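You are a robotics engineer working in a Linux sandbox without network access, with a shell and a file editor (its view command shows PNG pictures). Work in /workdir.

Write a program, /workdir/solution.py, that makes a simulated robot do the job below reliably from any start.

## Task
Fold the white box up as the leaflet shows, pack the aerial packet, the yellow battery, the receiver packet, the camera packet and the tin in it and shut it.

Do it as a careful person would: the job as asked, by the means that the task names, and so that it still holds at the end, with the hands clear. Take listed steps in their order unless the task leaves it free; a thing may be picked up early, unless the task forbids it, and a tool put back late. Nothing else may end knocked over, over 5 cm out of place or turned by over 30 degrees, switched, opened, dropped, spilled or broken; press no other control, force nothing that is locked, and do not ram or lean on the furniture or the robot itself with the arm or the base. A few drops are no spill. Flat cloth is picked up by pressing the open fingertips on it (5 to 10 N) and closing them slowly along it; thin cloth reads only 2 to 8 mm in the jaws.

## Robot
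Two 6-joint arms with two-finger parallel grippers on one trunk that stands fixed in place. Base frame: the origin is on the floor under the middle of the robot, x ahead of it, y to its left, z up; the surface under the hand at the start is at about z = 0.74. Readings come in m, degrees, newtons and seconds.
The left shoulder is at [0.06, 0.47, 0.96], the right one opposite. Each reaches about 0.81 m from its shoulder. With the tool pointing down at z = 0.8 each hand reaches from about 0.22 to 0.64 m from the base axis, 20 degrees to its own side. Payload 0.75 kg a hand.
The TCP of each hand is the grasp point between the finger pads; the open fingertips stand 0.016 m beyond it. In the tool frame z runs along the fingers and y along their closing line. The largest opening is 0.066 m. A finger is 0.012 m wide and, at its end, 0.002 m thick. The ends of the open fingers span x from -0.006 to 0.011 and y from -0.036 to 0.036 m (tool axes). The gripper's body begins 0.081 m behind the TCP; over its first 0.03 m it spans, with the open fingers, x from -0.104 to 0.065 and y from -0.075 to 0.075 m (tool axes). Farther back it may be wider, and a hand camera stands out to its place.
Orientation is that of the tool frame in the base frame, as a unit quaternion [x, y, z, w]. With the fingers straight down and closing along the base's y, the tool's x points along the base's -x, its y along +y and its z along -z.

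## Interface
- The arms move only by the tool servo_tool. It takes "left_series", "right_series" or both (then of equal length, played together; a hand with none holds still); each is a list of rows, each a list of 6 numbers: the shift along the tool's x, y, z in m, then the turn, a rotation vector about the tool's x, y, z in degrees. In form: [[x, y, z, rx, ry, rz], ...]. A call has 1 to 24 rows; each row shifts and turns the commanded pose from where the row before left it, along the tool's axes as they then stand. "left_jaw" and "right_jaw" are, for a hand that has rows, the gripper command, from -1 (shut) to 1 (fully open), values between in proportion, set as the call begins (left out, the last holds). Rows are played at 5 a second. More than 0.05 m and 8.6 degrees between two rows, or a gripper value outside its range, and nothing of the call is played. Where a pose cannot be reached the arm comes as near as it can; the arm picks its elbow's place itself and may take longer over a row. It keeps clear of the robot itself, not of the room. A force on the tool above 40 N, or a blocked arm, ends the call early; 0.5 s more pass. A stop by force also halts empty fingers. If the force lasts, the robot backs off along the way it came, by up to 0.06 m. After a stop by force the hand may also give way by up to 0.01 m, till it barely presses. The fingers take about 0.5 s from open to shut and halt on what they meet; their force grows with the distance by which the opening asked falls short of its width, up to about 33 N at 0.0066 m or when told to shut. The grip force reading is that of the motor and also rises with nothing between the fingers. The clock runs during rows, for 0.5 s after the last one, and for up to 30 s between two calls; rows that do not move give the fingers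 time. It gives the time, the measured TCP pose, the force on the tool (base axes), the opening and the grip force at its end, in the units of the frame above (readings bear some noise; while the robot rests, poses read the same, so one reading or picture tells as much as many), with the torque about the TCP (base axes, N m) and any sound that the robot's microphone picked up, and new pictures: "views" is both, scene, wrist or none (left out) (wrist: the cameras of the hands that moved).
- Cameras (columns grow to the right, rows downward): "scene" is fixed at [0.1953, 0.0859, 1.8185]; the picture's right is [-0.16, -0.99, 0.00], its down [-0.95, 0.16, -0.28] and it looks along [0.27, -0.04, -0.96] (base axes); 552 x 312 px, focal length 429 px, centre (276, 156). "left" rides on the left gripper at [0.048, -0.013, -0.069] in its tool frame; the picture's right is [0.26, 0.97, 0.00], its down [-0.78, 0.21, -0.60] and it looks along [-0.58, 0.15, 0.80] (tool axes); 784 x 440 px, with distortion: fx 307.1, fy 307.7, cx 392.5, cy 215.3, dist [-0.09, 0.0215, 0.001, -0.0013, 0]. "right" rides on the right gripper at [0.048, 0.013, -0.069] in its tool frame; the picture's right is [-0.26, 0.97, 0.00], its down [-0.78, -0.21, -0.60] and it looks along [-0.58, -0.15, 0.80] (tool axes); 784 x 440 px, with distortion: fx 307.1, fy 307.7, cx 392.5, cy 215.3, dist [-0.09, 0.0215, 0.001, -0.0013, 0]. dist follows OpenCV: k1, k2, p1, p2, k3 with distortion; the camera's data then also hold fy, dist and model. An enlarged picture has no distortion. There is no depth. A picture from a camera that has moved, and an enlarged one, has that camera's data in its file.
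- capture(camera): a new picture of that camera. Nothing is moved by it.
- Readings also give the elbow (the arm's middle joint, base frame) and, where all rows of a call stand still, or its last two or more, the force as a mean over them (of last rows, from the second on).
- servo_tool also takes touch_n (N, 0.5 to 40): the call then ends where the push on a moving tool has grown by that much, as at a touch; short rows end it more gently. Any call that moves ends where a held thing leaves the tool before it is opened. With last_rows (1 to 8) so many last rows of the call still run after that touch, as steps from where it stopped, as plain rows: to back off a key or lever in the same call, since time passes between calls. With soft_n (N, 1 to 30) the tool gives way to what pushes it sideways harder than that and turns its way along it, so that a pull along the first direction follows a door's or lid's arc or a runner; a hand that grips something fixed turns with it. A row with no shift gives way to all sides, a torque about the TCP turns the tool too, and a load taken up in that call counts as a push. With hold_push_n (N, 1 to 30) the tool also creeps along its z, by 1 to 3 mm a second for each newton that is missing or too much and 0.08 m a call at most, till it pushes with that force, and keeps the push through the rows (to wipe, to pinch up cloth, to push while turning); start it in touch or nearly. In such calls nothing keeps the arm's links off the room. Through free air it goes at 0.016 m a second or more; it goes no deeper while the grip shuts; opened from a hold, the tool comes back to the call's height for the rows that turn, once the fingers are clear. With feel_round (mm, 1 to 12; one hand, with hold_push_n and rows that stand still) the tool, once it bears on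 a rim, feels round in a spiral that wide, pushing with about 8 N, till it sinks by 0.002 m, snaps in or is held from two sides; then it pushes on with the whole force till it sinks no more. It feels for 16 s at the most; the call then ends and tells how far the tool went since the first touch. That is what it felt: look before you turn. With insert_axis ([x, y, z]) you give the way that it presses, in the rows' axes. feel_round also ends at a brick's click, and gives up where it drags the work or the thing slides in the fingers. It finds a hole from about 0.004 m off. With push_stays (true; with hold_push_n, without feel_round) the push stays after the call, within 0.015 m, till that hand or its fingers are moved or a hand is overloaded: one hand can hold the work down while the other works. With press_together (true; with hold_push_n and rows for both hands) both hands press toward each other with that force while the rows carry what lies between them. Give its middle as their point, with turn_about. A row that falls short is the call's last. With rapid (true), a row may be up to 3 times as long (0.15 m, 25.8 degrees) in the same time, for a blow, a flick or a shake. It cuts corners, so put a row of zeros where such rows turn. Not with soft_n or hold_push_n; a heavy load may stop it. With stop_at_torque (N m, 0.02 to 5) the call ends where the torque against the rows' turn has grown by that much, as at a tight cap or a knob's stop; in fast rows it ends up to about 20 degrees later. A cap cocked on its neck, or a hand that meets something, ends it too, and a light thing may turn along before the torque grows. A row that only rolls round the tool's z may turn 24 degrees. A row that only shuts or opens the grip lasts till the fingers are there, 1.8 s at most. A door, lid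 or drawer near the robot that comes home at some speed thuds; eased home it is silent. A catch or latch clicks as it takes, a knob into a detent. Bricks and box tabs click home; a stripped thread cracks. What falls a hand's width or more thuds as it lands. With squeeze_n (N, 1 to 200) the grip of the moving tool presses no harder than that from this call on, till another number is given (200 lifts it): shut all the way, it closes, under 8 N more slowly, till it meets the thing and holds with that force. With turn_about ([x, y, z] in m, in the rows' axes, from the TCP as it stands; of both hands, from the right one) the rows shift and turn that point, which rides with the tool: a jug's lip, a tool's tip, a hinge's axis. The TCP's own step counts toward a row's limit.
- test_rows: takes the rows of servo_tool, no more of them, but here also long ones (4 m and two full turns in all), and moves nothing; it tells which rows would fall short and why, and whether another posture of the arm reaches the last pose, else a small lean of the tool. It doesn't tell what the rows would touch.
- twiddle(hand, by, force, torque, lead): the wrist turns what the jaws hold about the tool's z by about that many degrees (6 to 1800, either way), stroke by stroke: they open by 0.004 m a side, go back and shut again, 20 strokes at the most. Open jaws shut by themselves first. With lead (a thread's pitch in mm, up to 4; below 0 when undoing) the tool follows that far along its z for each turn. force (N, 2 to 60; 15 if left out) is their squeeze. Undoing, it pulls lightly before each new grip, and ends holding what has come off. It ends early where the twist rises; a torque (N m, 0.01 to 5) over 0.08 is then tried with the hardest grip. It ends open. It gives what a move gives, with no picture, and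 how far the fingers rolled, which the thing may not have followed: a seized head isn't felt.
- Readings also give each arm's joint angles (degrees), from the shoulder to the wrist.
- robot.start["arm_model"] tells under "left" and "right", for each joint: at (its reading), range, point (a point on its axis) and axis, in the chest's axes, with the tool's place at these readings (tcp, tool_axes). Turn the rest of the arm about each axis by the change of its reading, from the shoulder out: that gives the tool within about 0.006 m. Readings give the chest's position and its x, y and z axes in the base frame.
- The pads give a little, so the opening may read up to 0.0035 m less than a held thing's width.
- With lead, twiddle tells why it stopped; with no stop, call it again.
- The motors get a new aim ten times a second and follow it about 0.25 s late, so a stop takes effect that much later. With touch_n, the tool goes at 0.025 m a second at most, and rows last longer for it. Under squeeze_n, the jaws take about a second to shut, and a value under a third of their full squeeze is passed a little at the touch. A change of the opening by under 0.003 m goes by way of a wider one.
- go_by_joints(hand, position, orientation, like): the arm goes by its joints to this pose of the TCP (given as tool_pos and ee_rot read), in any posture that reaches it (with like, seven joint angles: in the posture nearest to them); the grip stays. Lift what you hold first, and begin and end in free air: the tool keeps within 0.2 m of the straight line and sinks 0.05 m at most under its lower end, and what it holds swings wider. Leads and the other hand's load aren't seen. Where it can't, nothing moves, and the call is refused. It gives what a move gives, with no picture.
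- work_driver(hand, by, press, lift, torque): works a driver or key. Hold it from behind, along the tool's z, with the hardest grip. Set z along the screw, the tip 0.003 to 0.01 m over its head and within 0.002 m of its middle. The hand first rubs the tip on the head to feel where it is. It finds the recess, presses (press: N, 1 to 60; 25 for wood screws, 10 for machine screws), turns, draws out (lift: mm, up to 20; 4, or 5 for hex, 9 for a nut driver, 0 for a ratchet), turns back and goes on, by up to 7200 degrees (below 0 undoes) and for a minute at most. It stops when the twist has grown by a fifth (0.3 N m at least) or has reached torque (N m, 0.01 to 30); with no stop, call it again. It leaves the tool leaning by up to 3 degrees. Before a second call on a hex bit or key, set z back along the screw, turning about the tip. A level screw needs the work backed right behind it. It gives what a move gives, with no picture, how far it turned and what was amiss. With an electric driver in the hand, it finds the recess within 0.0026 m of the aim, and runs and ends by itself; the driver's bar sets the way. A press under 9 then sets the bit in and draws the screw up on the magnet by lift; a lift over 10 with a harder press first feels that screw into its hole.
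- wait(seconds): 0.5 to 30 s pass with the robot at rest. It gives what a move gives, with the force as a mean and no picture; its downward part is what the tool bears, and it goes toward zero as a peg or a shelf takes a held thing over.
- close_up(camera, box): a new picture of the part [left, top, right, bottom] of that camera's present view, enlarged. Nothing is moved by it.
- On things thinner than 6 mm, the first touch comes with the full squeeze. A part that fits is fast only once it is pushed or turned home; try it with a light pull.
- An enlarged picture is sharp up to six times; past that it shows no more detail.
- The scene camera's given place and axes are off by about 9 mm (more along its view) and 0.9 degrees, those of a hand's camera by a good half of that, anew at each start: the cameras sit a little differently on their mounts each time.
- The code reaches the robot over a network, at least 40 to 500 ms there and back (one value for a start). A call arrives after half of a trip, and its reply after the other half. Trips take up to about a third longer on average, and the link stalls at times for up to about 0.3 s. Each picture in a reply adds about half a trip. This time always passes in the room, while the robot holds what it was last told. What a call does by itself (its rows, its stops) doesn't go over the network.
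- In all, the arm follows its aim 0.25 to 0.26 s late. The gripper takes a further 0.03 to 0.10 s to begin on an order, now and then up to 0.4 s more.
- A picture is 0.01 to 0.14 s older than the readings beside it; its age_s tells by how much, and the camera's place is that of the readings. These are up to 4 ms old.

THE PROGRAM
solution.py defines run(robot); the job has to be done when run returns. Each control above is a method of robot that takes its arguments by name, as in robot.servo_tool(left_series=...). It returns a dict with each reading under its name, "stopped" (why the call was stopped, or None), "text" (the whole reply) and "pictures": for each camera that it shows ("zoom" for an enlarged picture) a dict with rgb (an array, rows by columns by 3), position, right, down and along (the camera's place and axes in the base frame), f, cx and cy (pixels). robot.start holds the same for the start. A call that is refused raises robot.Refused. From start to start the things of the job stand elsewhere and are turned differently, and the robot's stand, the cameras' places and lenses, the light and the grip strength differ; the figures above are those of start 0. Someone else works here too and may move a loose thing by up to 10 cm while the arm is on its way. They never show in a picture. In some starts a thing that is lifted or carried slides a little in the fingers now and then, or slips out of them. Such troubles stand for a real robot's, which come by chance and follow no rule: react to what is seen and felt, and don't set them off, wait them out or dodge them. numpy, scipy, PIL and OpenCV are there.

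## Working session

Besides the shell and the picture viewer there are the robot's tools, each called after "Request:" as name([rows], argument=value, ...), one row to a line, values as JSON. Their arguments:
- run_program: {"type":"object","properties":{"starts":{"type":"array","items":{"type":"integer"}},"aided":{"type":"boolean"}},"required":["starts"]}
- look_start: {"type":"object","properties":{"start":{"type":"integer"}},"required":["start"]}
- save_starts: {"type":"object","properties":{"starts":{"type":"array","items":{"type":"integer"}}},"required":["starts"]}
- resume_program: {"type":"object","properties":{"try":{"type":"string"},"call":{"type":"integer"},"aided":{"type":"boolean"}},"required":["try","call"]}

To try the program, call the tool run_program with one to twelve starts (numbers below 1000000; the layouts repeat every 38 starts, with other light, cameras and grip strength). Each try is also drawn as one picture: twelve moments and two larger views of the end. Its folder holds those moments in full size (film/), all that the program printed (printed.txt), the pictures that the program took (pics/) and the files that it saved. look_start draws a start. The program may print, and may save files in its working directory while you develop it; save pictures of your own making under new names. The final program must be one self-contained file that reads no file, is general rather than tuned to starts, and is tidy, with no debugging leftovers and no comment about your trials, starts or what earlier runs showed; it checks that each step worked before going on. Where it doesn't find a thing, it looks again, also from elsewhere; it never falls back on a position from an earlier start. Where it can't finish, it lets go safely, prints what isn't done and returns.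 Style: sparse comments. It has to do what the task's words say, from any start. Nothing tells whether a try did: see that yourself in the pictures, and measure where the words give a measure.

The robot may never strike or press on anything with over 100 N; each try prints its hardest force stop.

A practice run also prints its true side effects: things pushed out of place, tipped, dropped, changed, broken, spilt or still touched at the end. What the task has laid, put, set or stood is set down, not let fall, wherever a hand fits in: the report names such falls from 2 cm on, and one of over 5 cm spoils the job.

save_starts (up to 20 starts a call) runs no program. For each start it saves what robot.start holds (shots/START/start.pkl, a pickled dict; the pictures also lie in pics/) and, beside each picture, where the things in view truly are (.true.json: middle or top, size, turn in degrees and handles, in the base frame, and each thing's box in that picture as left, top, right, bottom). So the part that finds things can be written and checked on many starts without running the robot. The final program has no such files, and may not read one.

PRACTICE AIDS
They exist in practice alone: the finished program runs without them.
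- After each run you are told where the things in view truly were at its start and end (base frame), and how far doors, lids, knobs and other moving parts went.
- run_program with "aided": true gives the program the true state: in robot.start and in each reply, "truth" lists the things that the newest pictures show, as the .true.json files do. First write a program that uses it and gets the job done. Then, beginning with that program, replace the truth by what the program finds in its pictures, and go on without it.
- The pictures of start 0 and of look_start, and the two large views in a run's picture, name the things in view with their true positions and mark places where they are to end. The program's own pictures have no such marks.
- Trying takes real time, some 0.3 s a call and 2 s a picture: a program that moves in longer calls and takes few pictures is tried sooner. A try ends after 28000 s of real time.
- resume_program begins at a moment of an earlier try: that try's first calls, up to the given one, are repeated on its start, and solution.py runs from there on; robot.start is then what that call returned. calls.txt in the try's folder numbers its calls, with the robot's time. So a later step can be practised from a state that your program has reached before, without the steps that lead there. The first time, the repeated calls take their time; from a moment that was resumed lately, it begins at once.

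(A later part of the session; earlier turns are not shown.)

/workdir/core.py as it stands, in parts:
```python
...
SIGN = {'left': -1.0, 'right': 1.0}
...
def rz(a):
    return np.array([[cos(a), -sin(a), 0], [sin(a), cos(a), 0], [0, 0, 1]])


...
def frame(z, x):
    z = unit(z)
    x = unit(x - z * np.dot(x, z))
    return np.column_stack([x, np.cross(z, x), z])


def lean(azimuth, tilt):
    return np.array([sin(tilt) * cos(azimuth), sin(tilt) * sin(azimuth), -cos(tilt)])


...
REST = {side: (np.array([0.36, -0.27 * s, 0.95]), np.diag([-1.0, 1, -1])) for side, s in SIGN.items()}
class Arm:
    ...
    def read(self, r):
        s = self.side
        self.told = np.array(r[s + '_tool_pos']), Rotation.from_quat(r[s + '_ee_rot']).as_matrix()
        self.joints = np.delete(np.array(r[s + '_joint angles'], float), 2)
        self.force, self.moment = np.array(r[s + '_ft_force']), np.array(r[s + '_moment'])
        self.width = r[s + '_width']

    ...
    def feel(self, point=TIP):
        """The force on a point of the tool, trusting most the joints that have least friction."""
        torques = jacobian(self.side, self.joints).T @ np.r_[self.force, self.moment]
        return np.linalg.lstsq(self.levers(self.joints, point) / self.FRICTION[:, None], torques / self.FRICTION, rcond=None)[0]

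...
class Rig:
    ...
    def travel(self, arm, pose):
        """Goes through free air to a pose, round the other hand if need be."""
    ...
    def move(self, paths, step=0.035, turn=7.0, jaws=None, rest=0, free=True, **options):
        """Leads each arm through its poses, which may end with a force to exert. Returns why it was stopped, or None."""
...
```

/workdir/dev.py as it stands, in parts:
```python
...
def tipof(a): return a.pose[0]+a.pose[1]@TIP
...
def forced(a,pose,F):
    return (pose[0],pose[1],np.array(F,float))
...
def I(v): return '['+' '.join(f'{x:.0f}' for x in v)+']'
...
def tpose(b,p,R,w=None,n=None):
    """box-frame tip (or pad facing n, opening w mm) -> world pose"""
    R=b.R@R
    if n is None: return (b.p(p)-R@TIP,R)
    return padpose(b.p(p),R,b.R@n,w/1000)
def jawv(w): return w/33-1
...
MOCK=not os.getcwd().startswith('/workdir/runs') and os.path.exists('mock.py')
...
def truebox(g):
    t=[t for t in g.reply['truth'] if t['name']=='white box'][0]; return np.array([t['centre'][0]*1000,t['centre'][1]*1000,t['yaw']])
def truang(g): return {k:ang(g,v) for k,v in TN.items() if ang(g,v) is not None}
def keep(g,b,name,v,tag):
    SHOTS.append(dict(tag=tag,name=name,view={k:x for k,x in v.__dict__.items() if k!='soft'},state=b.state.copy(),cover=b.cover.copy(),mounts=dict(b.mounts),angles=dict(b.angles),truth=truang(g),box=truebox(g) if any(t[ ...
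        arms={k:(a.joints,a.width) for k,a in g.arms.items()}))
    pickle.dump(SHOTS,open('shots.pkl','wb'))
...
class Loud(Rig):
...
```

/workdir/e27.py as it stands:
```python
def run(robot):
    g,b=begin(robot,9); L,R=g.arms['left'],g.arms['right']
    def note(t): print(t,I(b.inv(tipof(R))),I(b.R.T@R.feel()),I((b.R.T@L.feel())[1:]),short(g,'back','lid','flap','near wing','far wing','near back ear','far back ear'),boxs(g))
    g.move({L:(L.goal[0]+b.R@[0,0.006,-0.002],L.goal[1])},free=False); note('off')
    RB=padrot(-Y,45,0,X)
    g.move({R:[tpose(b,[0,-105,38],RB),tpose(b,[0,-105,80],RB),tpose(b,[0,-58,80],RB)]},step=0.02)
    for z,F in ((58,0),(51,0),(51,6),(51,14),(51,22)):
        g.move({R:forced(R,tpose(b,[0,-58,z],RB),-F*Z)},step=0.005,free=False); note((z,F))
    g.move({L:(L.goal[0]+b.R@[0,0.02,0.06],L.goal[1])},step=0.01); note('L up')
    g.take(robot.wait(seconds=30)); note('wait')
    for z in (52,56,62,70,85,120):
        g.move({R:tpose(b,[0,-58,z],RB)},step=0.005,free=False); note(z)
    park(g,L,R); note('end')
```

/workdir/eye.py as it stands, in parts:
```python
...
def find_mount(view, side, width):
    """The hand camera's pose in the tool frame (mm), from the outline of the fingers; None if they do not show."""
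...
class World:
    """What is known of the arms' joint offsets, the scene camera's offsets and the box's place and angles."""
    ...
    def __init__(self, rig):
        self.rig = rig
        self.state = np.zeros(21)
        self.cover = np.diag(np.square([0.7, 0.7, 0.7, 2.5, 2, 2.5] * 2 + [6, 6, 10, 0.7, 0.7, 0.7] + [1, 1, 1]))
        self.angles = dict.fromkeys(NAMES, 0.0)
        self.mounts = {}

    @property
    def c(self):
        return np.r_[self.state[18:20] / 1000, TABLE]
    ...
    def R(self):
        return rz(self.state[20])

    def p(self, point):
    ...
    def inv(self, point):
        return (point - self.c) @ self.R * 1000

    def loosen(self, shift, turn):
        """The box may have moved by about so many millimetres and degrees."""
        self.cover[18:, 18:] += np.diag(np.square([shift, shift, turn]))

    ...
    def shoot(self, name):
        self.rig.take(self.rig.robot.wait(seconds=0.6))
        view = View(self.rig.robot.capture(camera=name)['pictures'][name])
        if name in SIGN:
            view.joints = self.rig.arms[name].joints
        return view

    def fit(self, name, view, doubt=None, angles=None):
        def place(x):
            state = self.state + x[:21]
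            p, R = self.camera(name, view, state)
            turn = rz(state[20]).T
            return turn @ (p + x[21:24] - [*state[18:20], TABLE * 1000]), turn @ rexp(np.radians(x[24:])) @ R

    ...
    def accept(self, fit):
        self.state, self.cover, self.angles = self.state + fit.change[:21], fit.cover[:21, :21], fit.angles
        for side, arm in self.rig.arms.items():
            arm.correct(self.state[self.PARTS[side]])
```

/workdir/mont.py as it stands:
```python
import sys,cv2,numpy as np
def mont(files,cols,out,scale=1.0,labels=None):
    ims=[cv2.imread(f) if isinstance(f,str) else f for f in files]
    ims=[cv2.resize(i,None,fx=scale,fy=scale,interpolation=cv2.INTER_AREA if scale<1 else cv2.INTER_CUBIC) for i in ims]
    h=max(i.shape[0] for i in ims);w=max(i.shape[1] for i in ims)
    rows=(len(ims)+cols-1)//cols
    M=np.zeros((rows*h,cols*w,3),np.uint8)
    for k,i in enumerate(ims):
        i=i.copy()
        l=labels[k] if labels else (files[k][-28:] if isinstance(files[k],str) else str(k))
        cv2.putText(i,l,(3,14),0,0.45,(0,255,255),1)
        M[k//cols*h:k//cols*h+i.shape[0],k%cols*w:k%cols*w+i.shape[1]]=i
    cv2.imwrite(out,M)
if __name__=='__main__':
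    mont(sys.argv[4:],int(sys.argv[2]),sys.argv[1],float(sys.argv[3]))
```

View /workdir/v/a.png

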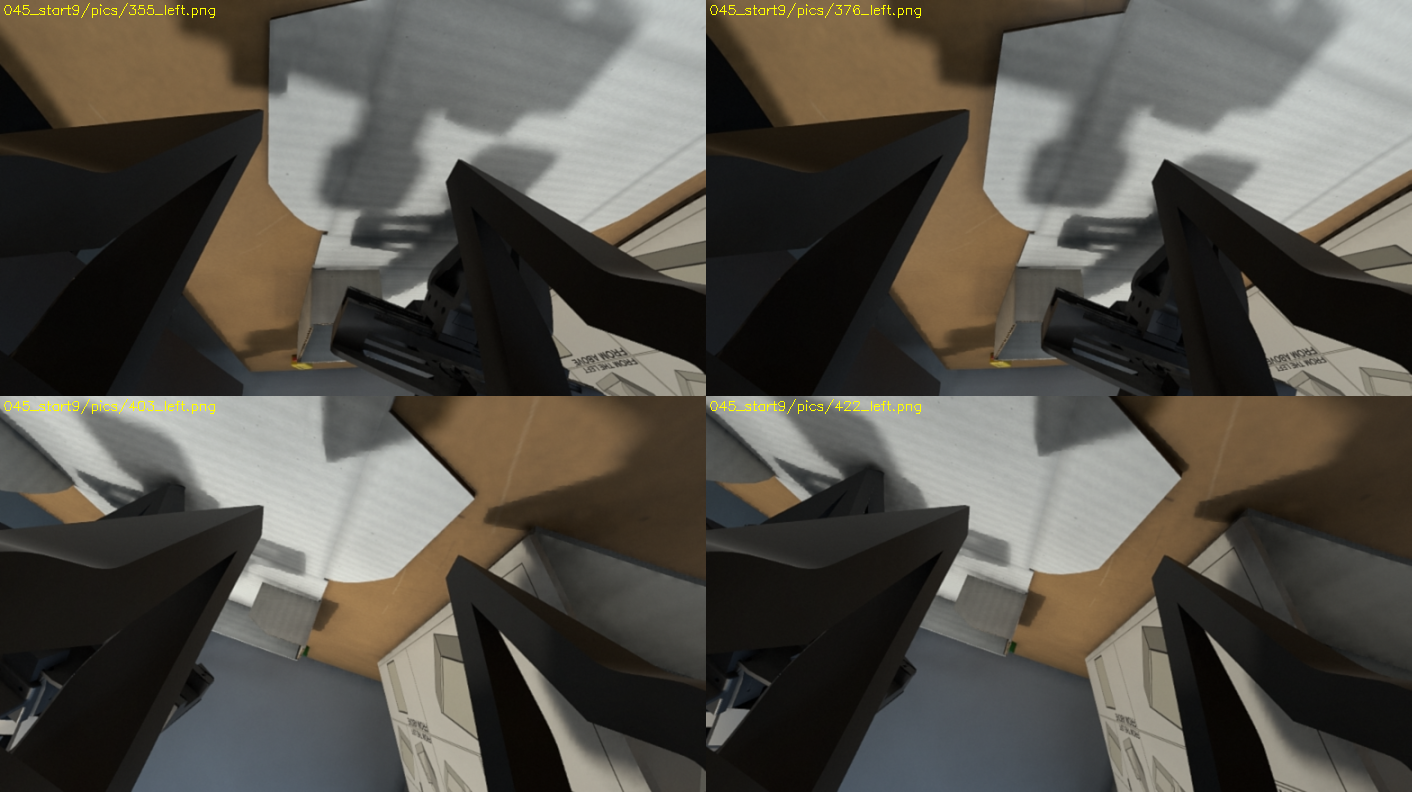

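```bash
cd /workdir; mkdir -p old; cp core.py box.py eye.py dev.py f1.py f2.py old/; mv a?.py e?.py e1?.py e20.py e25.py e26.py e27.py flat.py kin.py ortho.py lay.py old/
python3 - <<'E'
s=open('eye.py').read()
s=s.replace("""        self.mounts = {}

""","""        self.mounts = {}
        self.mirror = np.eye(3)

""",1)
s=s.replace("return rz(self.state[20])\n","return rz(self.state[20]) @ self.mirror\n")
s=s.replace("turn = rz(state[20]).T\n","turn = self.mirror @ rz(state[20]).T\n")
open('eye.py','w').write(s)
s=open('dev.py').read()
s=s.replace("    R=b.R@R\n    if n is None","    R=b.R@R@b.mirror\n    if n is None")
s=s.replace("return np.array([t['centre'][0]*1000,t['centre'][1]*1000,t['yaw']])","return np.array([t['centre'][0]*1000,t['centre'][1]*1000,(t['yaw']+90)%180-90])")
s=s.replace("arms={k:","things=g.reply.get('truth'),mirror=b.mirror,arms={k:")
open('dev.py','w').write(s)
E
cat > e30.py <<'E'
def run(robot):
    g=Loud(robot); b=World(g); b.state[18:]=truebox(g); b.loosen(4,1)
    m=1 if abs([t for t in g.reply['truth'] if t['name']=='white box'][0]['yaw'])<90 else -1; b.mirror=np.diag([1.,m,1])
    for a in g.arms.values(): g.move({a:(a.goal[0]+[0,0,0.01],a.goal[1])},jaws={a:1})
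    for k,a in g.arms.items(): g.travel(a,(np.array([0.34,-0.26*SIGN[k],1.10]),frame(lean(180,10),-X)))
    for k,a in g.arms.items():
        for tag,p,t in (('A',[0.34,-0.26*SIGN[k],1.10],10),('B',[0.48,-0.28*SIGN[k],1.03],0)):
            g.travel(a,(np.array(p),frame(lean(180,t),-X)))
            if MOCK: continue
            v=b.shoot(k); keep(g,b,k,v,tag)
            if k not in b.mounts: b.mounts[k]=find_mount(v,k,a.width)
        g.travel(a,REST[k])
    P,Q=(g.arms[k] for k in ('left','right')[::m])
    for a,e in ((P,1),(Q,-1)):
        y=65+e*65
        for p,R in (([-60,y+e*60,80],frame(lean(-90*e,20),e*Y)),([40,y+e*60,70],frame(lean(-90*e,10),e*Y))):
            g.travel(a,tpose(b,p,R))
            if MOCK: continue
            v=b.shoot(a.side); keep(g,b,a.side,v,'cal'); b.accept(b.fit(a.side,v))
        g.travel(a,REST[a.side])
    print('cal',b.state[:12],b.state[18:]-truebox(g))
    spots={P:([0,215],frame(lean(-90,15),Y)),Q:([0,-40],frame(lean(90,15),-Y))}
    def T(z,F=0): return {a:forced(a,tpose(b,[*p,z],R),-F*Z) for a,(p,R) in spots.items()}
    for a,p in T(70).items(): g.travel(a,p[:2])
    g.move(T(12),jaws={P:-1,Q:-1},step=0.02); g.move(T(2,8),step=0.004,free=False)
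    print('pressed',[(I(b.inv(tipof(a))),I(a.feel())) for a in spots],truebox(g))
    s0=b.state[18:].copy(); s1=np.array([385,-60*m,0]); paths={P:[],Q:[]}
    for t in np.linspace(0,1,9)[1:]:
        b.state[18:]=s0+t*(s1-s0)
        for a,p in T(2,8).items(): paths[a].append(p)
    g.move(paths,step=0.01,free=False)
    print('dragged',[(I(b.inv(tipof(a))),I(a.feel())) for a in spots],truebox(g))
    g.move(T(60),step=0.02); print('end',truebox(g),'wanted',s1,'from',s0)
E
T=12 ./go.sh 4 e30.py; ./go.sh 24 e30.py;  ./go.sh 33 e30.py
```

```text
mock ok: calls 22 time 44 pictures 0
mock ok: calls 22 time 44 pictures 0
mock ok: calls 22 time 44 pictures 0
```

Request:
run_program(starts=[4,6,12,24,26,28,31,33], aided=true)

```text
start 4: the program ran to its end; ended at 45 s after 38 calls; force stops 0; side effects: none; picture: runs/054_start4/film.png
truly, at the start (base frame, m): white box middle [0.39, -0.062, 0.741], turned 30.0 degrees; aerial packet middle [0.468, 0.285, 0.751], turned 86.0 degrees; white box inside top [0.389, -0.061, 0.743], turned 30.0 degrees; yellow battery middle [0.448, -0.33, 0.75], turned -164.0 degrees; receiver packet middle [0.296, 0.417, 0.75], turned -54.0 degrees; camera packet middle [0.442, 0.44, 0.751], turned 147.0 degrees; tin middle [0.609, -0.253, 0.751], turned -76.0 degrees; white box right lid wing middle [0.384, 0.177, 0.741], turned to 0.0 degrees (shut 90.0, open 0.0); white box left side middle [0.282, -0.126, 0.741], turned to 0.0 degrees (shut 90.0, open 0.0); white box right back ear middle [0.445, 0.092, 0.741], turned to 0.0 degrees (shut 90.0, open 0.0); white box lid middle [0.286, 0.116, 0.741], turned to -0.0 degrees (shut 90.0, open 0.0); white box front wall middle [0.444, -0.153, 0.741],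 turned to -0.0 degrees (shut 90.0, open 0.0); white box left front ear middle [0.336, -0.218, 0.741], turned to -0.0 degrees (shut 90.0, open 0.0); white box back wall middle [0.337, 0.029, 0.741], turned to -0.0 degrees (shut 90.0, open 0.0); white box lid flap middle [0.237, 0.199, 0.741], turned to 0.0 degrees (shut 90.0, open 0.0); white box left back ear middle [0.229, -0.035, 0.741], turned to 0.0 degrees (shut 90.0, open 0.0)
truly, at the end (base frame, m): white box middle [0.406, -0.065, 0.742], turned 10.0 degrees; aerial packet middle [0.468, 0.285, 0.751], turned 86.0 degrees; white box inside top [0.405, -0.064, 0.743], turned 10.0 degrees; yellow battery middle [0.448, -0.33, 0.75], turned -164.0 degrees; camera packet middle [0.442, 0.44, 0.751], turned 147.0 degrees; tin middle [0.609, -0.253, 0.751], turned -76.0 degrees; white box lid middle [0.37, 0.138, 0.741], turned to 0.0 degrees (shut 90.0, open 0.0); white box front wall middle [0.424, -0.169, 0.742], turned to 0.0 degrees (shut 90.0, open 0.0); white box lid flap middle [0.354, 0.233, 0.742], turned to 0.3 degrees (shut 90.0, open 0.0); white box right lid wing middle [0.483, 0.161, 0.742], turned to 0.3 degrees (shut 90.0, open 0.0); white box wall top middle [0.429, -0.196, 0.742], turned to 0.0 degrees (shut 90.0, open 0.0); white box left side middle [0.282, -0.087, 0.742], turned to 0.1 degrees (shut 90.0, open 0.0); white box back wall middle [0.388, 0.039, 0.742], turned to -0.0 degrees (shut 90.0, open 0.0); white box inner wall middle [0.433, -0.223, 0.742], turned to 0.0 degrees (shut 90.0, open 0.0); white box left front ear middle [0.301, -0.193, 0.742], turned to 0.0 degrees (shut 90.0, open 0.0); white box left lid wing middle [0.256, 0.121, 0.742], turned to 0.3 degrees (shut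 90.0, open 0.0)
truly, parts that move: white box right lid wing turns from 90 (shut) to 0 (open) degrees: 0 at the start, 0 to 0.3 on the way, 0.3 at the end; white box left side turns from 90 (shut) to 0 (open) degrees: 0 at the start, 0 to 0.1 on the way, 0.1 at the end; white box right back ear turns from 90 (shut) to 0 (open) degrees: 0 at the start, 0 to 0 on the way, 0 at the end; white box lid turns from 90 (shut) to 0 (open) degrees: -0 at the start, -0 to -0 on the way, 0 at the end; white box front wall turns from 90 (shut) to 0 (open) degrees: -0 at the start, -0 to -0 on the way, 0 at the end; white box left front ear turns from 90 (shut) to 0 (open) degrees: -0 at the start, -0 to -0 on the way, 0 at the end; white box back wall turns from 90 (shut) to 0 (open) degrees: -0 at the start, -0 to -0 on the way, -0 at the end; white box lid flap turns from 90 (shut) to 0 (open) degrees: 0 at the start, 0 to 0.3 on the way, 0.3 at the end
cal [-0.3  0.4 -0.4 -0.5  3.1 -1.1  0.6  0.1  0.  -0.9  0.9  0.7] [-5.7  0.7  0.7]
pressed [('[1 218 4]', '[-6 9 19]'), ('[-0 -42 4]', '[-9 -7 14]')] [390. -62.  30.]
dragged [('[-7 212 3]', '[-12 5 19]'), ('[6 -46 4]', '[6 1 4]')] [406. -66.  11.]
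end [406. -65.  10.] wanted [385 -60   0] from [384.3 -61.3  30.7]

start 6: the program ran to its end; ended at 46 s after 38 calls; force stops 0; side effects: none; picture: runs/054_start6/film.png
truly, at the start (base frame, m): white box middle [0.388, -0.015, 0.741], turned -28.0 degrees; aerial packet middle [0.553, 0.349, 0.751], turned -11.0 degrees; white box inside top [0.389, -0.014, 0.743], turned -28.0 degrees; yellow battery middle [0.442, -0.36, 0.75], turned -71.0 degrees; receiver packet middle [0.439, 0.381, 0.75], turned -172.0 degrees; camera packet middle [0.366, 0.366, 0.751], turned 19.0 degrees; tin middle [0.555, -0.362, 0.751], turned 173.0 degrees; white box front wall middle [0.339, -0.109, 0.741], turned to -0.0 degrees (shut 90.0, open 0.0); white box wall top middle [0.327, -0.133, 0.741], turned to -0.0 degrees (shut 90.0, open 0.0); white box inner wall middle [0.314, -0.157, 0.741], turned to 0.0 degrees (shut 90.0, open 0.0); white box left front ear middle [0.227, -0.052, 0.741], turned to -0.0 degrees (shut 90.0, open 0.0); white box left side middle [0.277, 0.043, 0.741], turned to 0.0 degrees (shut 90.0, open 0.0); white box right front ear middle [0.45, -0.168, 0.741], turned to -0.0 degrees (shut 90.0, open 0.0); white box right side middle [0.5, -0.073, 0.741], turned to 0.0 degrees (shut 90.0, open 0.0); white box back wall middle [0.437, 0.079, 0.741], turned to -0.0 degrees (shut 90.0, open 0.0); white box left back ear middle [0.326, 0.136, 0.741], turned to 0.0 degrees (shut 90.0, open 0.0)
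truly, at the end (base frame, m): white box middle [0.383, -0.047, 0.742], turned -12.0 degrees; aerial packet middle [0.553, 0.349, 0.751], turned -11.0 degrees; white box inside top [0.384, -0.045, 0.743], turned -12.0 degrees; yellow battery middle [0.442, -0.36, 0.75], turned -71.0 degrees; camera packet middle [0.366, 0.366, 0.751], turned 19.0 degrees; tin middle [0.555, -0.362, 0.751], turned 173.0 degrees; white box lid middle [0.428, 0.154, 0.742], turned to 0.0 degrees (shut 90.0, open 0.0); white box front wall middle [0.36, -0.15, 0.742], turned to 0.0 degrees (shut 90.0, open 0.0); white box left lid wing middle [0.316, 0.182, 0.742], turned to 0.2 degrees (shut 90.0, open 0.0); white box wall top middle [0.355, -0.177, 0.742], turned to 0.0 degrees (shut 90.0, open 0.0); white box back wall middle [0.406, 0.056, 0.742], turned to -0.0 degrees (shut 90.0, open 0.0); white box inner wall middle [0.349, -0.203, 0.742], turned to 0.0 degrees (shut 90.0, open 0.0); white box lid flap middle [0.449, 0.248, 0.742], turned to 0.2 degrees (shut 90.0, open 0.0); white box right side middle [0.506, -0.074, 0.742], turned to 0.2 degrees (shut 90.0, open 0.0); white box left back ear middle [0.284, 0.083, 0.742], turned to 0.2 degrees (shut 90.0, open 0.0); white box right front ear middle [0.483, -0.179, 0.742], turned to 0.0 degrees (shut 90.0, open 0.0)
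truly, parts that move: white box front wall turns from 90 (shut) to 0 (open) degrees: -0 at the start, -0 to -0 on the way, 0 at the end; white box wall top turns from 90 (shut) to 0 (open) degrees: -0 at the start, -0 to -0 on the way, 0 at the end; white box inner wall turns from 90 (shut) to 0 (open) degrees: 0 at the start, 0 to 0 on the way, 0 at the end; white box left front ear turns from 90 (shut) to 0 (open) degrees: -0 at the start, -0 to -0 on the way, -0 at the end; white box left side turns from 90 (shut) to 0 (open) degrees: 0 at the start, 0 to 0 on the way, 0 at the end; white box right front ear turns from 90 (shut) to 0 (open) degrees: -0 at the start, -0 to -0 on the way, 0 at the end; white box right side turns from 90 (shut) to 0 (open) degrees: 0 at the start, 0 to 0.2 on the way, 0.2 at the end; white box back wall turns from 90 (shut) to 0 (open) degrees: -0 at the start, -0 to -0 on the way, -0 at the end
cal [-0.1 -0.1  0.1  1.3 -0.7  1.9  0.9  0.1  0.  -3.3  0.2  0.7] [ 0.5 -2.5  0.5]
pressed [('[1 217 4]', '[-5 5 17]'), ('[-0 -42 4]', '[-6 -8 16]')] [389. -15. -28.]
dragged [('[7 219 4]', '[7 0 6]'), ('[-2 -37 4]', '[1 4 2]')] [384. -45. -13.]
end [383. -47. -12.] wanted [385 -60   0] from [388.5 -17.5 -27.5]

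start 12: the program ran to its end; ended at 53 s after 38 calls; force stops 0; side effects: none; picture: runs/054_start12/film.png
truly, at the start (base frame, m): white box middle [0.401, -0.135, 0.741], turned 21.0 degrees; aerial packet middle [0.642, 0.19, 0.751], turned -4.0 degrees; white box inside top [0.401, -0.133, 0.743], turned 21.0 degrees; yellow battery middle [0.505, -0.478, 0.75], turned 127.0 degrees; receiver packet middle [0.517, 0.181, 0.75], turned 164.0 degrees; camera packet middle [0.292, 0.287, 0.751], turned -144.0 degrees; tin middle [0.419, -0.389, 0.751], turned -104.0 degrees; white box front wall middle [0.44, -0.233, 0.741], turned to -0.0 degrees (shut 90.0, open 0.0); white box left side middle [0.284, -0.18, 0.741], turned to 0.0 degrees (shut 90.0, open 0.0); white box left front ear middle [0.323, -0.28, 0.741], turned to -0.0 degrees (shut 90.0, open 0.0); white box wall top middle [0.45, -0.259, 0.741], turned to -0.0 degrees (shut 90.0, open 0.0); white box lid middle [0.326, 0.057, 0.741], turned to 0.0 degrees (shut 90.0, open 0.0); white box inner wall middle [0.459, -0.284, 0.741], turned to -0.0 degrees (shut 90.0, open 0.0); white box right lid wing middle [0.433, 0.102, 0.741], turned to 0.0 degrees (shut 90.0, open 0.0); white box back wall middle [0.363, -0.036, 0.741], turned to -0.0 degrees (shut 90.0, open 0.0); white box lid flap middle [0.291, 0.147, 0.741], turned to 0.0 degrees (shut 90.0, open 0.0)
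truly, at the end (base frame, m): white box middle [0.399, -0.069, 0.742], turned 7.0 degrees; aerial packet middle [0.642, 0.19, 0.751], turned -4.0 degrees; white box inside top [0.399, -0.068, 0.743], turned 7.0 degrees; yellow battery middle [0.505, -0.478, 0.75], turned 127.0 degrees; receiver packet middle [0.538, 0.188, 0.75], turned 166.0 degrees; camera packet middle [0.292, 0.287, 0.751], turned -144.0 degrees; tin middle [0.419, -0.389, 0.751], turned -104.0 degrees; white box lid middle [0.374, 0.135, 0.741], turned to 0.0 degrees (shut 90.0, open 0.0); white box lid flap middle [0.363, 0.231, 0.742], turned to 0.2 degrees (shut 90.0, open 0.0); white box front wall middle [0.412, -0.174, 0.742], turned to 0.0 degrees (shut 90.0, open 0.0); white box right lid wing middle [0.488, 0.152, 0.742], turned to 0.4 degrees (shut 90.0, open 0.0); white box wall top middle [0.415, -0.202, 0.742], turned to 0.0 degrees (shut 90.0, open 0.0); white box left side middle [0.274, -0.085, 0.742], turned to 0.2 degrees (shut 90.0, open 0.0); white box back wall middle [0.386, 0.036, 0.742], turned to -0.0 degrees (shut 90.0, open 0.0); white box inner wall middle [0.418, -0.228, 0.742], turned to -0.0 degrees (shut 90.0, open 0.0); white box left front ear middle [0.287, -0.191, 0.742], turned to 0.2 degrees (shut 90.0, open 0.0)
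truly, parts that move: white box front wall turns from 90 (shut) to 0 (open) degrees: -0 at the start, -0 to -0 on the way, 0 at the end; white box left side turns from 90 (shut) to 0 (open) degrees: 0 at the start, 0 to 0.2 on the way, 0.2 at the end; white box left front ear turns from 90 (shut) to 0 (open) degrees: -0 at the start, -0 to 0.2 on the way, 0.2 at the end; white box wall top turns from 90 (shut) to 0 (open) degrees: -0 at the start, -0 to -0 on the way, 0 at the end; white box lid turns from 90 (shut) to 0 (open) degrees: 0 at the start, 0 to 0 on the way, 0 at the end; white box inner wall turns from 90 (shut) to 0 (open) degrees: -0 at the start, -0 to -0 on the way, -0 at the end; white box right lid wing turns from 90 (shut) to 0 (open) degrees: 0 at the start, 0 to 0.4 on the way, 0.4 at the end; white box back wall turns from 90 (shut) to 0 (open) degrees: -0 at the start, -0 to -0 on the way, -0 at the end
cal [-0.8 -0.  -0.4  2.8  2.5 -5.6  1.3  0.   0.1 -3.4  0.4  0. ] [-4.8 -2.5  0.9]
pressed [('[-1 216 4]', '[-5 9 18]'), ('[-0 -42 5]', '[-4 -4 22]')] [ 401. -135.   21.]
dragged [('[-7 207 5]', '[-9 2 18]'), ('[14 -51 4]', '[1 -13 16]')] [402. -74.   8.]
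end [399. -69.   7.] wanted [385 -60   0] from [ 396.2 -137.5   21.9]

start 24: the program ran to its end; ended at 61 s after 38 calls; force stops 1, the hardest at 40 N; side effects: none; picture: runs/054_start24/film.png
truly, at the start (base frame, m): white box middle [0.412, -0.004, 0.741], turned 156.0 degrees; aerial packet middle [0.514, 0.416, 0.751], turned -180.0 degrees; white box inside top [0.411, -0.006, 0.743], turned 156.0 degrees; yellow battery middle [0.54, -0.279, 0.75], turned 3.0 degrees; receiver packet middle [0.35, 0.418, 0.75], turned -70.0 degrees; camera packet middle [0.561, 0.234, 0.751], turned 0.0 degrees; white box right front ear middle [0.342, 0.145, 0.741], turned to -0.0 degrees (shut 90.0, open 0.0); white box inner wall middle [0.478, 0.141, 0.741], turned to -0.0 degrees (shut 90.0, open 0.0); white box back wall middle [0.368, -0.101, 0.741], turned to -0.0 degrees (shut 90.0, open 0.0); white box wall top middle [0.467, 0.117, 0.741], turned to -0.0 degrees (shut 90.0, open 0.0); white box lid middle [0.326, -0.192, 0.741], turned to 0.0 degrees (shut 90.0, open 0.0); white box front wall middle [0.455, 0.092, 0.741], turned to -0.0 degrees (shut 90.0, open 0.0); white box right back ear middle [0.254, -0.048, 0.741], turned to 0.0 degrees (shut 90.0, open 0.0); white box right lid wing middle [0.22, -0.147, 0.741], turned to 0.0 degrees (shut 90.0, open 0.0); white box left back ear middle [0.482, -0.152, 0.741], turned to 0.0 degrees (shut 90.0, open 0.0); white box right side middle [0.297, 0.048, 0.741], turned to 0.0 degrees (shut 90.0, open 0.0)
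truly, at the end (base frame, m): white box middle [0.41, 0.047, 0.742], turned 169.0 degrees; aerial packet middle [0.514, 0.416, 0.751], turned -180.0 degrees; white box inside top [0.41, 0.045, 0.743], turned 169.0 degrees; yellow battery middle [0.54, -0.279, 0.75], turned 3.0 degrees; receiver packet middle [0.35, 0.418, 0.75], turned -70.0 degrees; camera packet middle [0.561, 0.234, 0.751], turned 0.0 degrees; tin middle [0.528, -0.368, 0.751], turned -152.0 degrees; white box lid middle [0.369, -0.156, 0.741], turned to 0.0 degrees (shut 90.0, open 0.0); white box front wall middle [0.431, 0.15, 0.742], turned to 0.0 degrees (shut 90.0, open 0.0); white box wall top middle [0.436, 0.177, 0.742], turned to 0.0 degrees (shut 90.0, open 0.0); white box lid flap middle [0.351, -0.25, 0.742], turned to 0.3 degrees (shut 90.0, open 0.0); white box back wall middle [0.389, -0.057, 0.742], turned to -0.1 degrees (shut 90.0, open 0.0); white box left lid wing middle [0.482, -0.181, 0.742], turned to 0.7 degrees (shut 90.0, open 0.0); white box right side middle [0.287, 0.071, 0.742], turned to 0.1 degrees (shut 90.0, open 0.0); white box right front ear middle [0.308, 0.177, 0.742], turned to 0.0 degrees (shut 90.0, open 0.0); white box inner wall middle [0.441, 0.204, 0.742], turned to -0.0 degrees (shut 90.0, open 0.0)
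truly, parts that move: white box right front ear turns from 90 (shut) to 0 (open) degrees: -0 at the start, -0 to -0 on the way, 0 at the end; white box inner wall turns from 90 (shut) to 0 (open) degrees: -0 at the start, -0 to -0 on the way, -0 at the end; white box back wall turns from 90 (shut) to 0 (open) degrees: -0 at the start, -0.1 to -0 on the way, -0.1 at the end; white box wall top turns from 90 (shut) to 0 (open) degrees: -0 at the start, -0 to -0 on the way, 0 at the end; white box lid turns from 90 (shut) to 0 (open) degrees: 0 at the start, 0 to 0 on the way, 0 at the end; white box front wall turns from 90 (shut) to 0 (open) degrees: -0 at the start, -0 to -0 on the way, 0 at the end; white box right back ear turns from 90 (shut) to 0 (open) degrees: 0 at the start, 0 to 0 on the way, 0 at the end; white box right lid wing turns from 90 (shut) to 0 (open) degrees: 0 at the start, 0 to 0.5 on the way, 0.5 at the end
cal [ 0.1  0.2 -0.3  0.3 -0.6  3.   0.4  0.2 -0.1 -2.2  0.2  2.2] [ 1.3 -2.4 -0.7]
pressed [('[1 218 4]', '[-11 -11 24]'), ('[1 -42 5]', '[-5 5 13]')] [412.  -4. -24.]
!! 58.7 stopped in row 16 (right hand): the force on the tool passed its limit at 40 N (the readin
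dragged [('[-13 229 4]', '[2 1 2]'), ('[12 -29 8]', '[-3 3 1]')] [410.  47. -11.]
end [410.  47. -11.] wanted [385  60   0] from [413.3  -6.4 -24.7]

start 26: the program crashed; ended at 25 s after 26 calls; force stops 0; side effects: none; picture: runs/054_start26/film.png
truly, at the start (base frame, m): white box middle [0.293, -0.151, 0.741], turned -22.0 degrees; aerial packet middle [0.472, 0.209, 0.751], turned 12.0 degrees; white box inside top [0.294, -0.149, 0.743], turned -22.0 degrees; yellow battery middle [0.441, -0.319, 0.75], turned -111.0 degrees; receiver packet middle [0.291, 0.215, 0.75], turned -5.0 degrees; camera packet middle [0.357, 0.326, 0.751], turned 90.0 degrees; tin middle [0.381, -0.508, 0.751], turned -109.0 degrees; white box lid middle [0.371, 0.04, 0.741], turned to 0.0 degrees (shut 90.0, open 0.0); white box left lid wing middle [0.265, 0.086, 0.741], turned to 0.0 degrees (shut 90.0, open 0.0); white box lid flap middle [0.407, 0.13, 0.741], turned to 0.0 degrees (shut 90.0, open 0.0); white box back wall middle [0.333, -0.053, 0.741], turned to -0.0 degrees (shut 90.0, open 0.0); white box left back ear middle [0.216, -0.006, 0.741], turned to 0.0 degrees (shut 90.0, open 0.0); white box right lid wing middle [0.479, 0.0, 0.741], turned to 0.0 degrees (shut 90.0, open 0.0); white box right front ear middle [0.37, -0.297, 0.741], turned to -0.0 degrees (shut 90.0, open 0.0); white box right back ear middle [0.449, -0.1, 0.741], turned to 0.0 degrees (shut 90.0, open 0.0); white box front wall middle [0.254, -0.249, 0.741], turned to -0.0 degrees (shut 90.0, open 0.0)
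truly, at the end (base frame, m): white box middle [0.293, -0.151, 0.741], turned -22.0 degrees; aerial packet middle [0.472, 0.209, 0.751], turned 12.0 degrees; white box inside top [0.294, -0.149, 0.743], turned -22.0 degrees; yellow battery middle [0.441, -0.319, 0.75], turned -111.0 degrees; receiver packet middle [0.291, 0.215, 0.75], turned -5.0 degrees; camera packet middle [0.357, 0.326, 0.751], turned 90.0 degrees; tin middle [0.381, -0.508, 0.751], turned -109.0 degrees; white box right front ear middle [0.37, -0.297, 0.741], turned to -0.0 degrees (shut 90.0, open 0.0); white box right side middle [0.41, -0.198, 0.741], turned to 0.0 degrees (shut 90.0, open 0.0); white box front wall middle [0.254, -0.249, 0.741], turned to -0.0 degrees (shut 90.0, open 0.0); white box wall top middle [0.244, -0.274, 0.741], turned to -0.0 degrees (shut 90.0, open 0.0); white box inner wall middle [0.234, -0.299, 0.741], turned to -0.0 degrees (shut 90.0, open 0.0); white box lid flap middle [0.407, 0.13, 0.741], turned to 0.0 degrees (shut 90.0, open 0.0); white box right back ear middle [0.449, -0.1, 0.741], turned to 0.0 degrees (shut 90.0, open 0.0); white box left lid wing middle [0.265, 0.086, 0.741], turned to 0.0 degrees (shut 90.0, open 0.0); white box back wall middle [0.333, -0.053, 0.741], turned to -0.0 degrees (shut 90.0, open 0.0)
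truly, parts that move: white box lid turns from 90 (shut) to 0 (open) degrees: 0 at the start, 0 to 0 on the way, 0 at the end; white box left lid wing turns from 90 (shut) to 0 (open) degrees: 0 at the start, 0 to 0 on the way, 0 at the end; white box lid flap turns from 90 (shut) to 0 (open) degrees: 0 at the start, 0 to 0 on the way, 0 at the end; white box back wall turns from 90 (shut) to 0 (open) degrees: -0 at the start, -0 to -0 on the way, -0 at the end; white box left back ear turns from 90 (shut) to 0 (open) degrees: 0 at the start, 0 to 0 on the way, 0 at the end; white box right lid wing turns from 90 (shut) to 0 (open) degrees: 0 at the start, 0 to 0 on the way, 0 at the end; white box right front ear turns from 90 (shut) to 0 (open) degrees: -0 at the start, -0 to -0 on the way, -0 at the end; white box right back ear turns from 90 (shut) to 0 (open) degrees: 0 at the start, 0 to 0 on the way, 0 at the end
Traceback (most recent call last):
  File "solution.py", line 757, in run
    g.travel(a,tpose(b,p,R))
    ~~~~~~~~^^^^^^^^^^^^^^^^
  File "solution.py", line 269, in travel
    self.jump(arm, stop)
    ~~~~~~~~~^^^^^^^^^^^
  File "solution.py", line 248, in jump
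    self.take(self.robot.go_by_joints(hand=arm.side, position=aim[0].tolist(), like=np.insert(q, 2, 0).tolist(),
              ~~~~~~~~~~~~~~~~~~~~~~~^^^^^^^^^^^^^^^^^^^^^^^^^^^^^^^^^^^^^^^^^^^^^^^^^^^^^^^^^^^^^^^^^^^^^^^^^^^
Refused: it found no way there; nothing moved

start 28: the program ran to its end; ended at 47 s after 38 calls; force stops 1, the hardest at 40 N; side effects: none; picture: runs/054_start28/film.png
truly, at the start (base frame, m): white box middle [0.385, 0.031, 0.741], turned 26.0 degrees; aerial packet middle [0.695, 0.252, 0.751], turned -23.0 degrees; white box inside top [0.384, 0.032, 0.743], turned 26.0 degrees; yellow battery middle [0.336, -0.283, 0.75], turned 81.0 degrees; receiver packet middle [0.488, 0.345, 0.75], turned -115.0 degrees; camera packet middle [0.368, 0.457, 0.751], turned 69.0 degrees; tin middle [0.551, -0.391, 0.751], turned -18.0 degrees; white box inner wall middle [0.455, -0.113, 0.741], turned to -0.0 degrees (shut 90.0, open 0.0); white box left front ear middle [0.319, -0.121, 0.741], turned to -0.0 degrees (shut 90.0, open 0.0); white box wall top middle [0.443, -0.089, 0.741], turned to -0.0 degrees (shut 90.0, open 0.0); white box front wall middle [0.431, -0.065, 0.741], turned to -0.0 degrees (shut 90.0, open 0.0); white box left side middle [0.272, -0.024, 0.741], turned to 0.0 degrees (shut 90.0, open 0.0); white box right front ear middle [0.545, -0.011, 0.741], turned to -0.0 degrees (shut 90.0, open 0.0); white box back wall middle [0.339, 0.126, 0.741], turned to -0.0 degrees (shut 90.0, open 0.0); white box lid middle [0.295, 0.217, 0.741], turned to -0.0 degrees (shut 90.0, open 0.0); white box left back ear middle [0.226, 0.071, 0.741], turned to 0.0 degrees (shut 90.0, open 0.0)
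truly, at the end (base frame, m): white box middle [0.39, 0.008, 0.742], turned 20.0 degrees; aerial packet middle [0.695, 0.252, 0.751], turned -23.0 degrees; white box inside top [0.389, 0.01, 0.743], turned 20.0 degrees; yellow battery middle [0.336, -0.283, 0.75], turned 81.0 degrees; receiver packet middle [0.488, 0.345, 0.75], turned -115.0 degrees; camera packet middle [0.368, 0.457, 0.751], turned 69.0 degrees; tin middle [0.551, -0.391, 0.751], turned -18.0 degrees; white box front wall middle [0.427, -0.091, 0.742], turned to 0.0 degrees (shut 90.0, open 0.0); white box wall top middle [0.436, -0.117, 0.742], turned to -0.0 degrees (shut 90.0, open 0.0); white box back wall middle [0.353, 0.107, 0.742], turned to -0.0 degrees (shut 90.0, open 0.0); white box inner wall middle [0.446, -0.142, 0.742], turned to -0.0 degrees (shut 90.0, open 0.0); white box lid middle [0.317, 0.201, 0.741], turned to 0.0 degrees (shut 90.0, open 0.0); white box right back ear middle [0.47, 0.15, 0.742], turned to 0.0 degrees (shut 90.0, open 0.0); white box left front ear middle [0.31, -0.137, 0.742], turned to 0.0 degrees (shut 90.0, open 0.0); white box right lid wing middle [0.425, 0.245, 0.742], turned to 0.3 degrees (shut 90.0, open 0.0); white box left side middle [0.272, -0.036, 0.742], turned to 0.2 degrees (shut 90.0, open 0.0)
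truly, parts that move: white box inner wall turns from 90 (shut) to 0 (open) degrees: -0 at the start, -0 to -0 on the way, -0 at the end; white box left front ear turns from 90 (shut) to 0 (open) degrees: -0 at the start, -0 to -0 on the way, 0 at the end; white box wall top turns from 90 (shut) to 0 (open) degrees: -0 at the start, -0 to -0 on the way, -0 at the end; white box front wall turns from 90 (shut) to 0 (open) degrees: -0 at the start, -0 to -0 on the way, 0 at the end; white box left side turns from 90 (shut) to 0 (open) degrees: 0 at the start, 0 to 0.2 on the way, 0.2 at the end; white box right front ear turns from 90 (shut) to 0 (open) degrees: -0 at the start, -0 to -0 on the way, -0 at the end; white box back wall turns from 90 (shut) to 0 (open) degrees: -0 at the start, -0.1 to -0 on the way, -0 at the end; white box lid turns from 90 (shut) to 0 (open) degrees: -0 at the start, -0 to 0.1 on the way, 0 at the end
cal [-0.5  0.2 -0.5  3.5 -0.1 -0.4  1.3  0.3  0.  -5.   0.3 -0.3] [ 0.5 -5.4 -0.3]
pressed [('[-1 216 4]', '[-7 9 23]'), ('[1 -40 4]', '[-6 -8 12]')] [385.  30.  26.]
!! 45.3 stopped in row 8 (left hand): the force on the tool passed its limit at 40 N (the readings
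dragged [('[-73 264 5]', '[3 -2 2]'), ('[16 24 9]', '[-4 -4 1]')] [390.   7.  20.]
end [390.   8.  20.] wanted [385 -60   0] from [385.5  25.6  25.7]

start 31: the program ran to its end; ended at 44 s after 38 calls; force stops 0; side effects: none; picture: runs/054_start31/film.png
truly, at the start (base frame, m): white box middle [0.322, -0.138, 0.741], turned 11.0 degrees; aerial packet middle [0.303, 0.448, 0.751], turned -11.0 degrees; white box inside top [0.322, -0.137, 0.743], turned 11.0 degrees; yellow battery middle [0.504, -0.418, 0.75], turned 165.0 degrees; receiver packet middle [0.443, 0.185, 0.75], turned 58.0 degrees; camera packet middle [0.53, 0.219, 0.751], turned -149.0 degrees; tin middle [0.535, -0.274, 0.751], turned 82.0 degrees; white box lid flap middle [0.264, 0.158, 0.741], turned to 0.0 degrees (shut 90.0, open 0.0); white box lid middle [0.283, 0.064, 0.741], turned to -0.0 degrees (shut 90.0, open 0.0); white box right lid wing middle [0.395, 0.089, 0.741], turned to 0.0 degrees (shut 90.0, open 0.0); white box back wall middle [0.302, -0.034, 0.741], turned to -0.0 degrees (shut 90.0, open 0.0); white box left lid wing middle [0.169, 0.045, 0.741], turned to 0.0 degrees (shut 90.0, open 0.0); white box right back ear middle [0.425, -0.011, 0.741], turned to 0.0 degrees (shut 90.0, open 0.0); white box left side middle [0.199, -0.162, 0.741], turned to 0.0 degrees (shut 90.0, open 0.0); white box left back ear middle [0.179, -0.059, 0.741], turned to 0.0 degrees (shut 90.0, open 0.0); white box front wall middle [0.342, -0.242, 0.741], turned to -0.0 degrees (shut 90.0, open 0.0)
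truly, at the end (base frame, m): white box middle [0.374, -0.075, 0.742], turned 4.0 degrees; aerial packet middle [0.303, 0.448, 0.751], turned -11.0 degrees; white box inside top [0.373, -0.074, 0.743], turned 4.0 degrees; yellow battery middle [0.504, -0.418, 0.75], turned 165.0 degrees; receiver packet middle [0.476, 0.229, 0.75], turned 76.0 degrees; camera packet middle [0.53, 0.219, 0.751], turned -149.0 degrees; tin middle [0.535, -0.274, 0.751], turned 82.0 degrees; white box lid middle [0.36, 0.13, 0.741], turned to 0.0 degrees (shut 90.0, open 0.0); white box lid flap middle [0.353, 0.226, 0.742], turned to 0.2 degrees (shut 90.0, open 0.0); white box front wall middle [0.381, -0.181, 0.742], turned to 0.0 degrees (shut 90.0, open 0.0); white box right lid wing middle [0.475, 0.141, 0.742], turned to 0.6 degrees (shut 90.0, open 0.0); white box wall top middle [0.382, -0.208, 0.742], turned to 0.0 degrees (shut 90.0, open 0.0); white box right side middle [0.499, -0.067, 0.742], turned to 0.3 degrees (shut 90.0, open 0.0); white box back wall middle [0.366, 0.03, 0.742], turned to -0.0 degrees (shut 90.0, open 0.0); white box left side middle [0.248, -0.084, 0.742], turned to 0.3 degrees (shut 90.0, open 0.0); white box inner wall middle [0.384, -0.235, 0.742], turned to 0.0 degrees (shut 90.0, open 0.0)
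truly, parts that move: white box lid flap turns from 90 (shut) to 0 (open) degrees: 0 at the start, 0 to 0.2 on the way, 0.2 at the end; white box lid turns from 90 (shut) to 0 (open) degrees: -0 at the start, -0 to -0 on the way, 0 at the end; white box right lid wing turns from 90 (shut) to 0 (open) degrees: 0 at the start, 0 to 0.6 on the way, 0.6 at the end; white box back wall turns from 90 (shut) to 0 (open) degrees: -0 at the start, -0 to -0 on the way, -0 at the end; white box left lid wing turns from 90 (shut) to 0 (open) degrees: 0 at the start, 0 to 0.2 on the way, 0.2 at the end; white box right back ear turns from 90 (shut) to 0 (open) degrees: 0 at the start, 0 to 0 on the way, 0 at the end; white box left side turns from 90 (shut) to 0 (open) degrees: 0 at the start, 0 to 0.3 on the way, 0.3 at the end; white box left back ear turns from 90 (shut) to 0 (open) degrees: 0 at the start, 0 to 0 on the way, 0 at the end
cal [ 0.1  0.  -0.3  0.3 -1.   3.9  0.3  0.   0.  -1.  -1.  -2.7] [ 4.1 -0.6 -0.2]
pressed [('[-1 217 4]', '[-3 7 25]'), ('[-2 -43 4]', '[-2 -6 19]')] [ 322. -138.   11.]
dragged [('[-5 208 6]', '[-8 -1 16]'), ('[-1 -45 4]', '[-6 -10 17]')] [373. -76.   4.]
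end [374. -75.   4.] wanted [385 -60   0] from [ 326.1 -138.6   10.8]

start 33: the program crashed; ended at 25 s after 21 calls; force stops 0; side effects: none; picture: runs/054_start33/film.png
truly, at the start (base frame, m): white box middle [0.468, -0.106, 0.741], turned 37.0 degrees; aerial packet middle [0.567, 0.172, 0.751], turned 43.0 degrees; white box inside top [0.467, -0.105, 0.743], turned 37.0 degrees; yellow battery middle [0.334, -0.473, 0.75], turned 159.0 degrees; receiver packet middle [0.339, 0.286, 0.75], turned -27.0 degrees; camera packet middle [0.605, 0.072, 0.751], turned -84.0 degrees; tin middle [0.299, -0.583, 0.751], turned -25.0 degrees; white box left front ear middle [0.434, -0.268, 0.741], turned to -0.0 degrees (shut 90.0, open 0.0); white box left side middle [0.368, -0.182, 0.741], turned to 0.0 degrees (shut 90.0, open 0.0); white box inner wall middle [0.565, -0.233, 0.741], turned to -0.0 degrees (shut 90.0, open 0.0); white box wall top middle [0.549, -0.212, 0.741], turned to -0.0 degrees (shut 90.0, open 0.0); white box front wall middle [0.532, -0.19, 0.741], turned to -0.0 degrees (shut 90.0, open 0.0); white box left back ear middle [0.305, -0.098, 0.741], turned to 0.0 degrees (shut 90.0, open 0.0); white box right front ear middle [0.633, -0.115, 0.741], turned to -0.0 degrees (shut 90.0, open 0.0)
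truly, at the end (base frame, m): white box middle [0.468, -0.106, 0.741], turned 37.0 degrees; aerial packet middle [0.567, 0.172, 0.751], turned 43.0 degrees; white box inside top [0.467, -0.105, 0.743], turned 37.0 degrees; yellow battery middle [0.334, -0.473, 0.75], turned 159.0 degrees; receiver packet middle [0.339, 0.286, 0.75], turned -27.0 degrees; camera packet middle [0.605, 0.072, 0.751], turned -84.0 degrees; tin middle [0.299, -0.583, 0.751], turned -25.0 degrees; white box left lid wing middle [0.25, -0.01, 0.741], turned to 0.0 degrees (shut 90.0, open 0.0); white box lid middle [0.343, 0.058, 0.741], turned to 0.0 degrees (shut 90.0, open 0.0); white box back wall middle [0.404, -0.022, 0.741], turned to -0.0 degrees (shut 90.0, open 0.0); white box left back ear middle [0.305, -0.098, 0.741], turned to 0.0 degrees (shut 90.0, open 0.0); white box lid flap middle [0.285, 0.134, 0.741], turned to 0.0 degrees (shut 90.0, open 0.0); white box right lid wing middle [0.433, 0.13, 0.741], turned to 0.0 degrees (shut 90.0, open 0.0); white box left front ear middle [0.434, -0.268, 0.741], turned to -0.0 degrees (shut 90.0, open 0.0); white box left side middle [0.368, -0.182, 0.741], turned to 0.0 degrees (shut 90.0, open 0.0); white box right back ear middle [0.504, 0.054, 0.741], turned to 0.0 degrees (shut 90.0, open 0.0)
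truly, parts that move: white box left front ear turns from 90 (shut) to 0 (open) degrees: -0 at the start, -0 to -0 on the way, -0 at the end; white box left side turns from 90 (shut) to 0 (open) degrees: 0 at the start, 0 to 0 on the way, 0 at the end; white box inner wall turns from 90 (shut) to 0 (open) degrees: -0 at the start, -0 to -0 on the way, -0 at the end; white box wall top turns from 90 (shut) to 0 (open) degrees: -0 at the start, -0 to -0 on the way, -0 at the end; white box front wall turns from 90 (shut) to 0 (open) degrees: -0 at the start, -0 to -0 on the way, -0 at the end; white box left back ear turns from 90 (shut) to 0 (open) degrees: 0 at the start, 0 to 0 on the way, 0 at the end; white box right front ear turns from 90 (shut) to 0 (open) degrees: -0 at the start, -0 to -0 on the way, -0 at the end; white box lid flap turns from 90 (shut) to 0 (open) degrees: 0 at the start, 0 to 0 on the way, 0 at the end
Traceback (most recent call last):
  File "solution.py", line 759, in run
    v=b.shoot(a.side); keep(g,b,a.side,v,'cal'); b.accept(b.fit(a.side,v))
                                                          ~~~~~^^^^^^^^^^
  File "solution.py", line 634, in fit
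    return Fit(view, place, cover, {**self.angles, **(angles or {})}, doubt or {})
  File "solution.py", line 525, in __init__
    self.pose = place(x[:n])
                ~~~~~^^^^^^^
  File "solution.py", line 628, in place
    p, R = self.camera(name, view, state)
           ~~~~~~~~~~~^^^^^^^^^^^^^^^^^^^
  File "solution.py", line 616, in camera
    return p * 1000 + R @ mount[0], R @ mount[1]
                          ~~~~~^^^
TypeError: 'NoneType' object is not subscriptable
```

```bash
cd /workdir
python3 mont.py v/a.png 4 0.5 $(for n in 4 12 24 26 28 33; do ls runs/054_start$n/pics/*.png | head -4; done)
```

```text
(no output)
```

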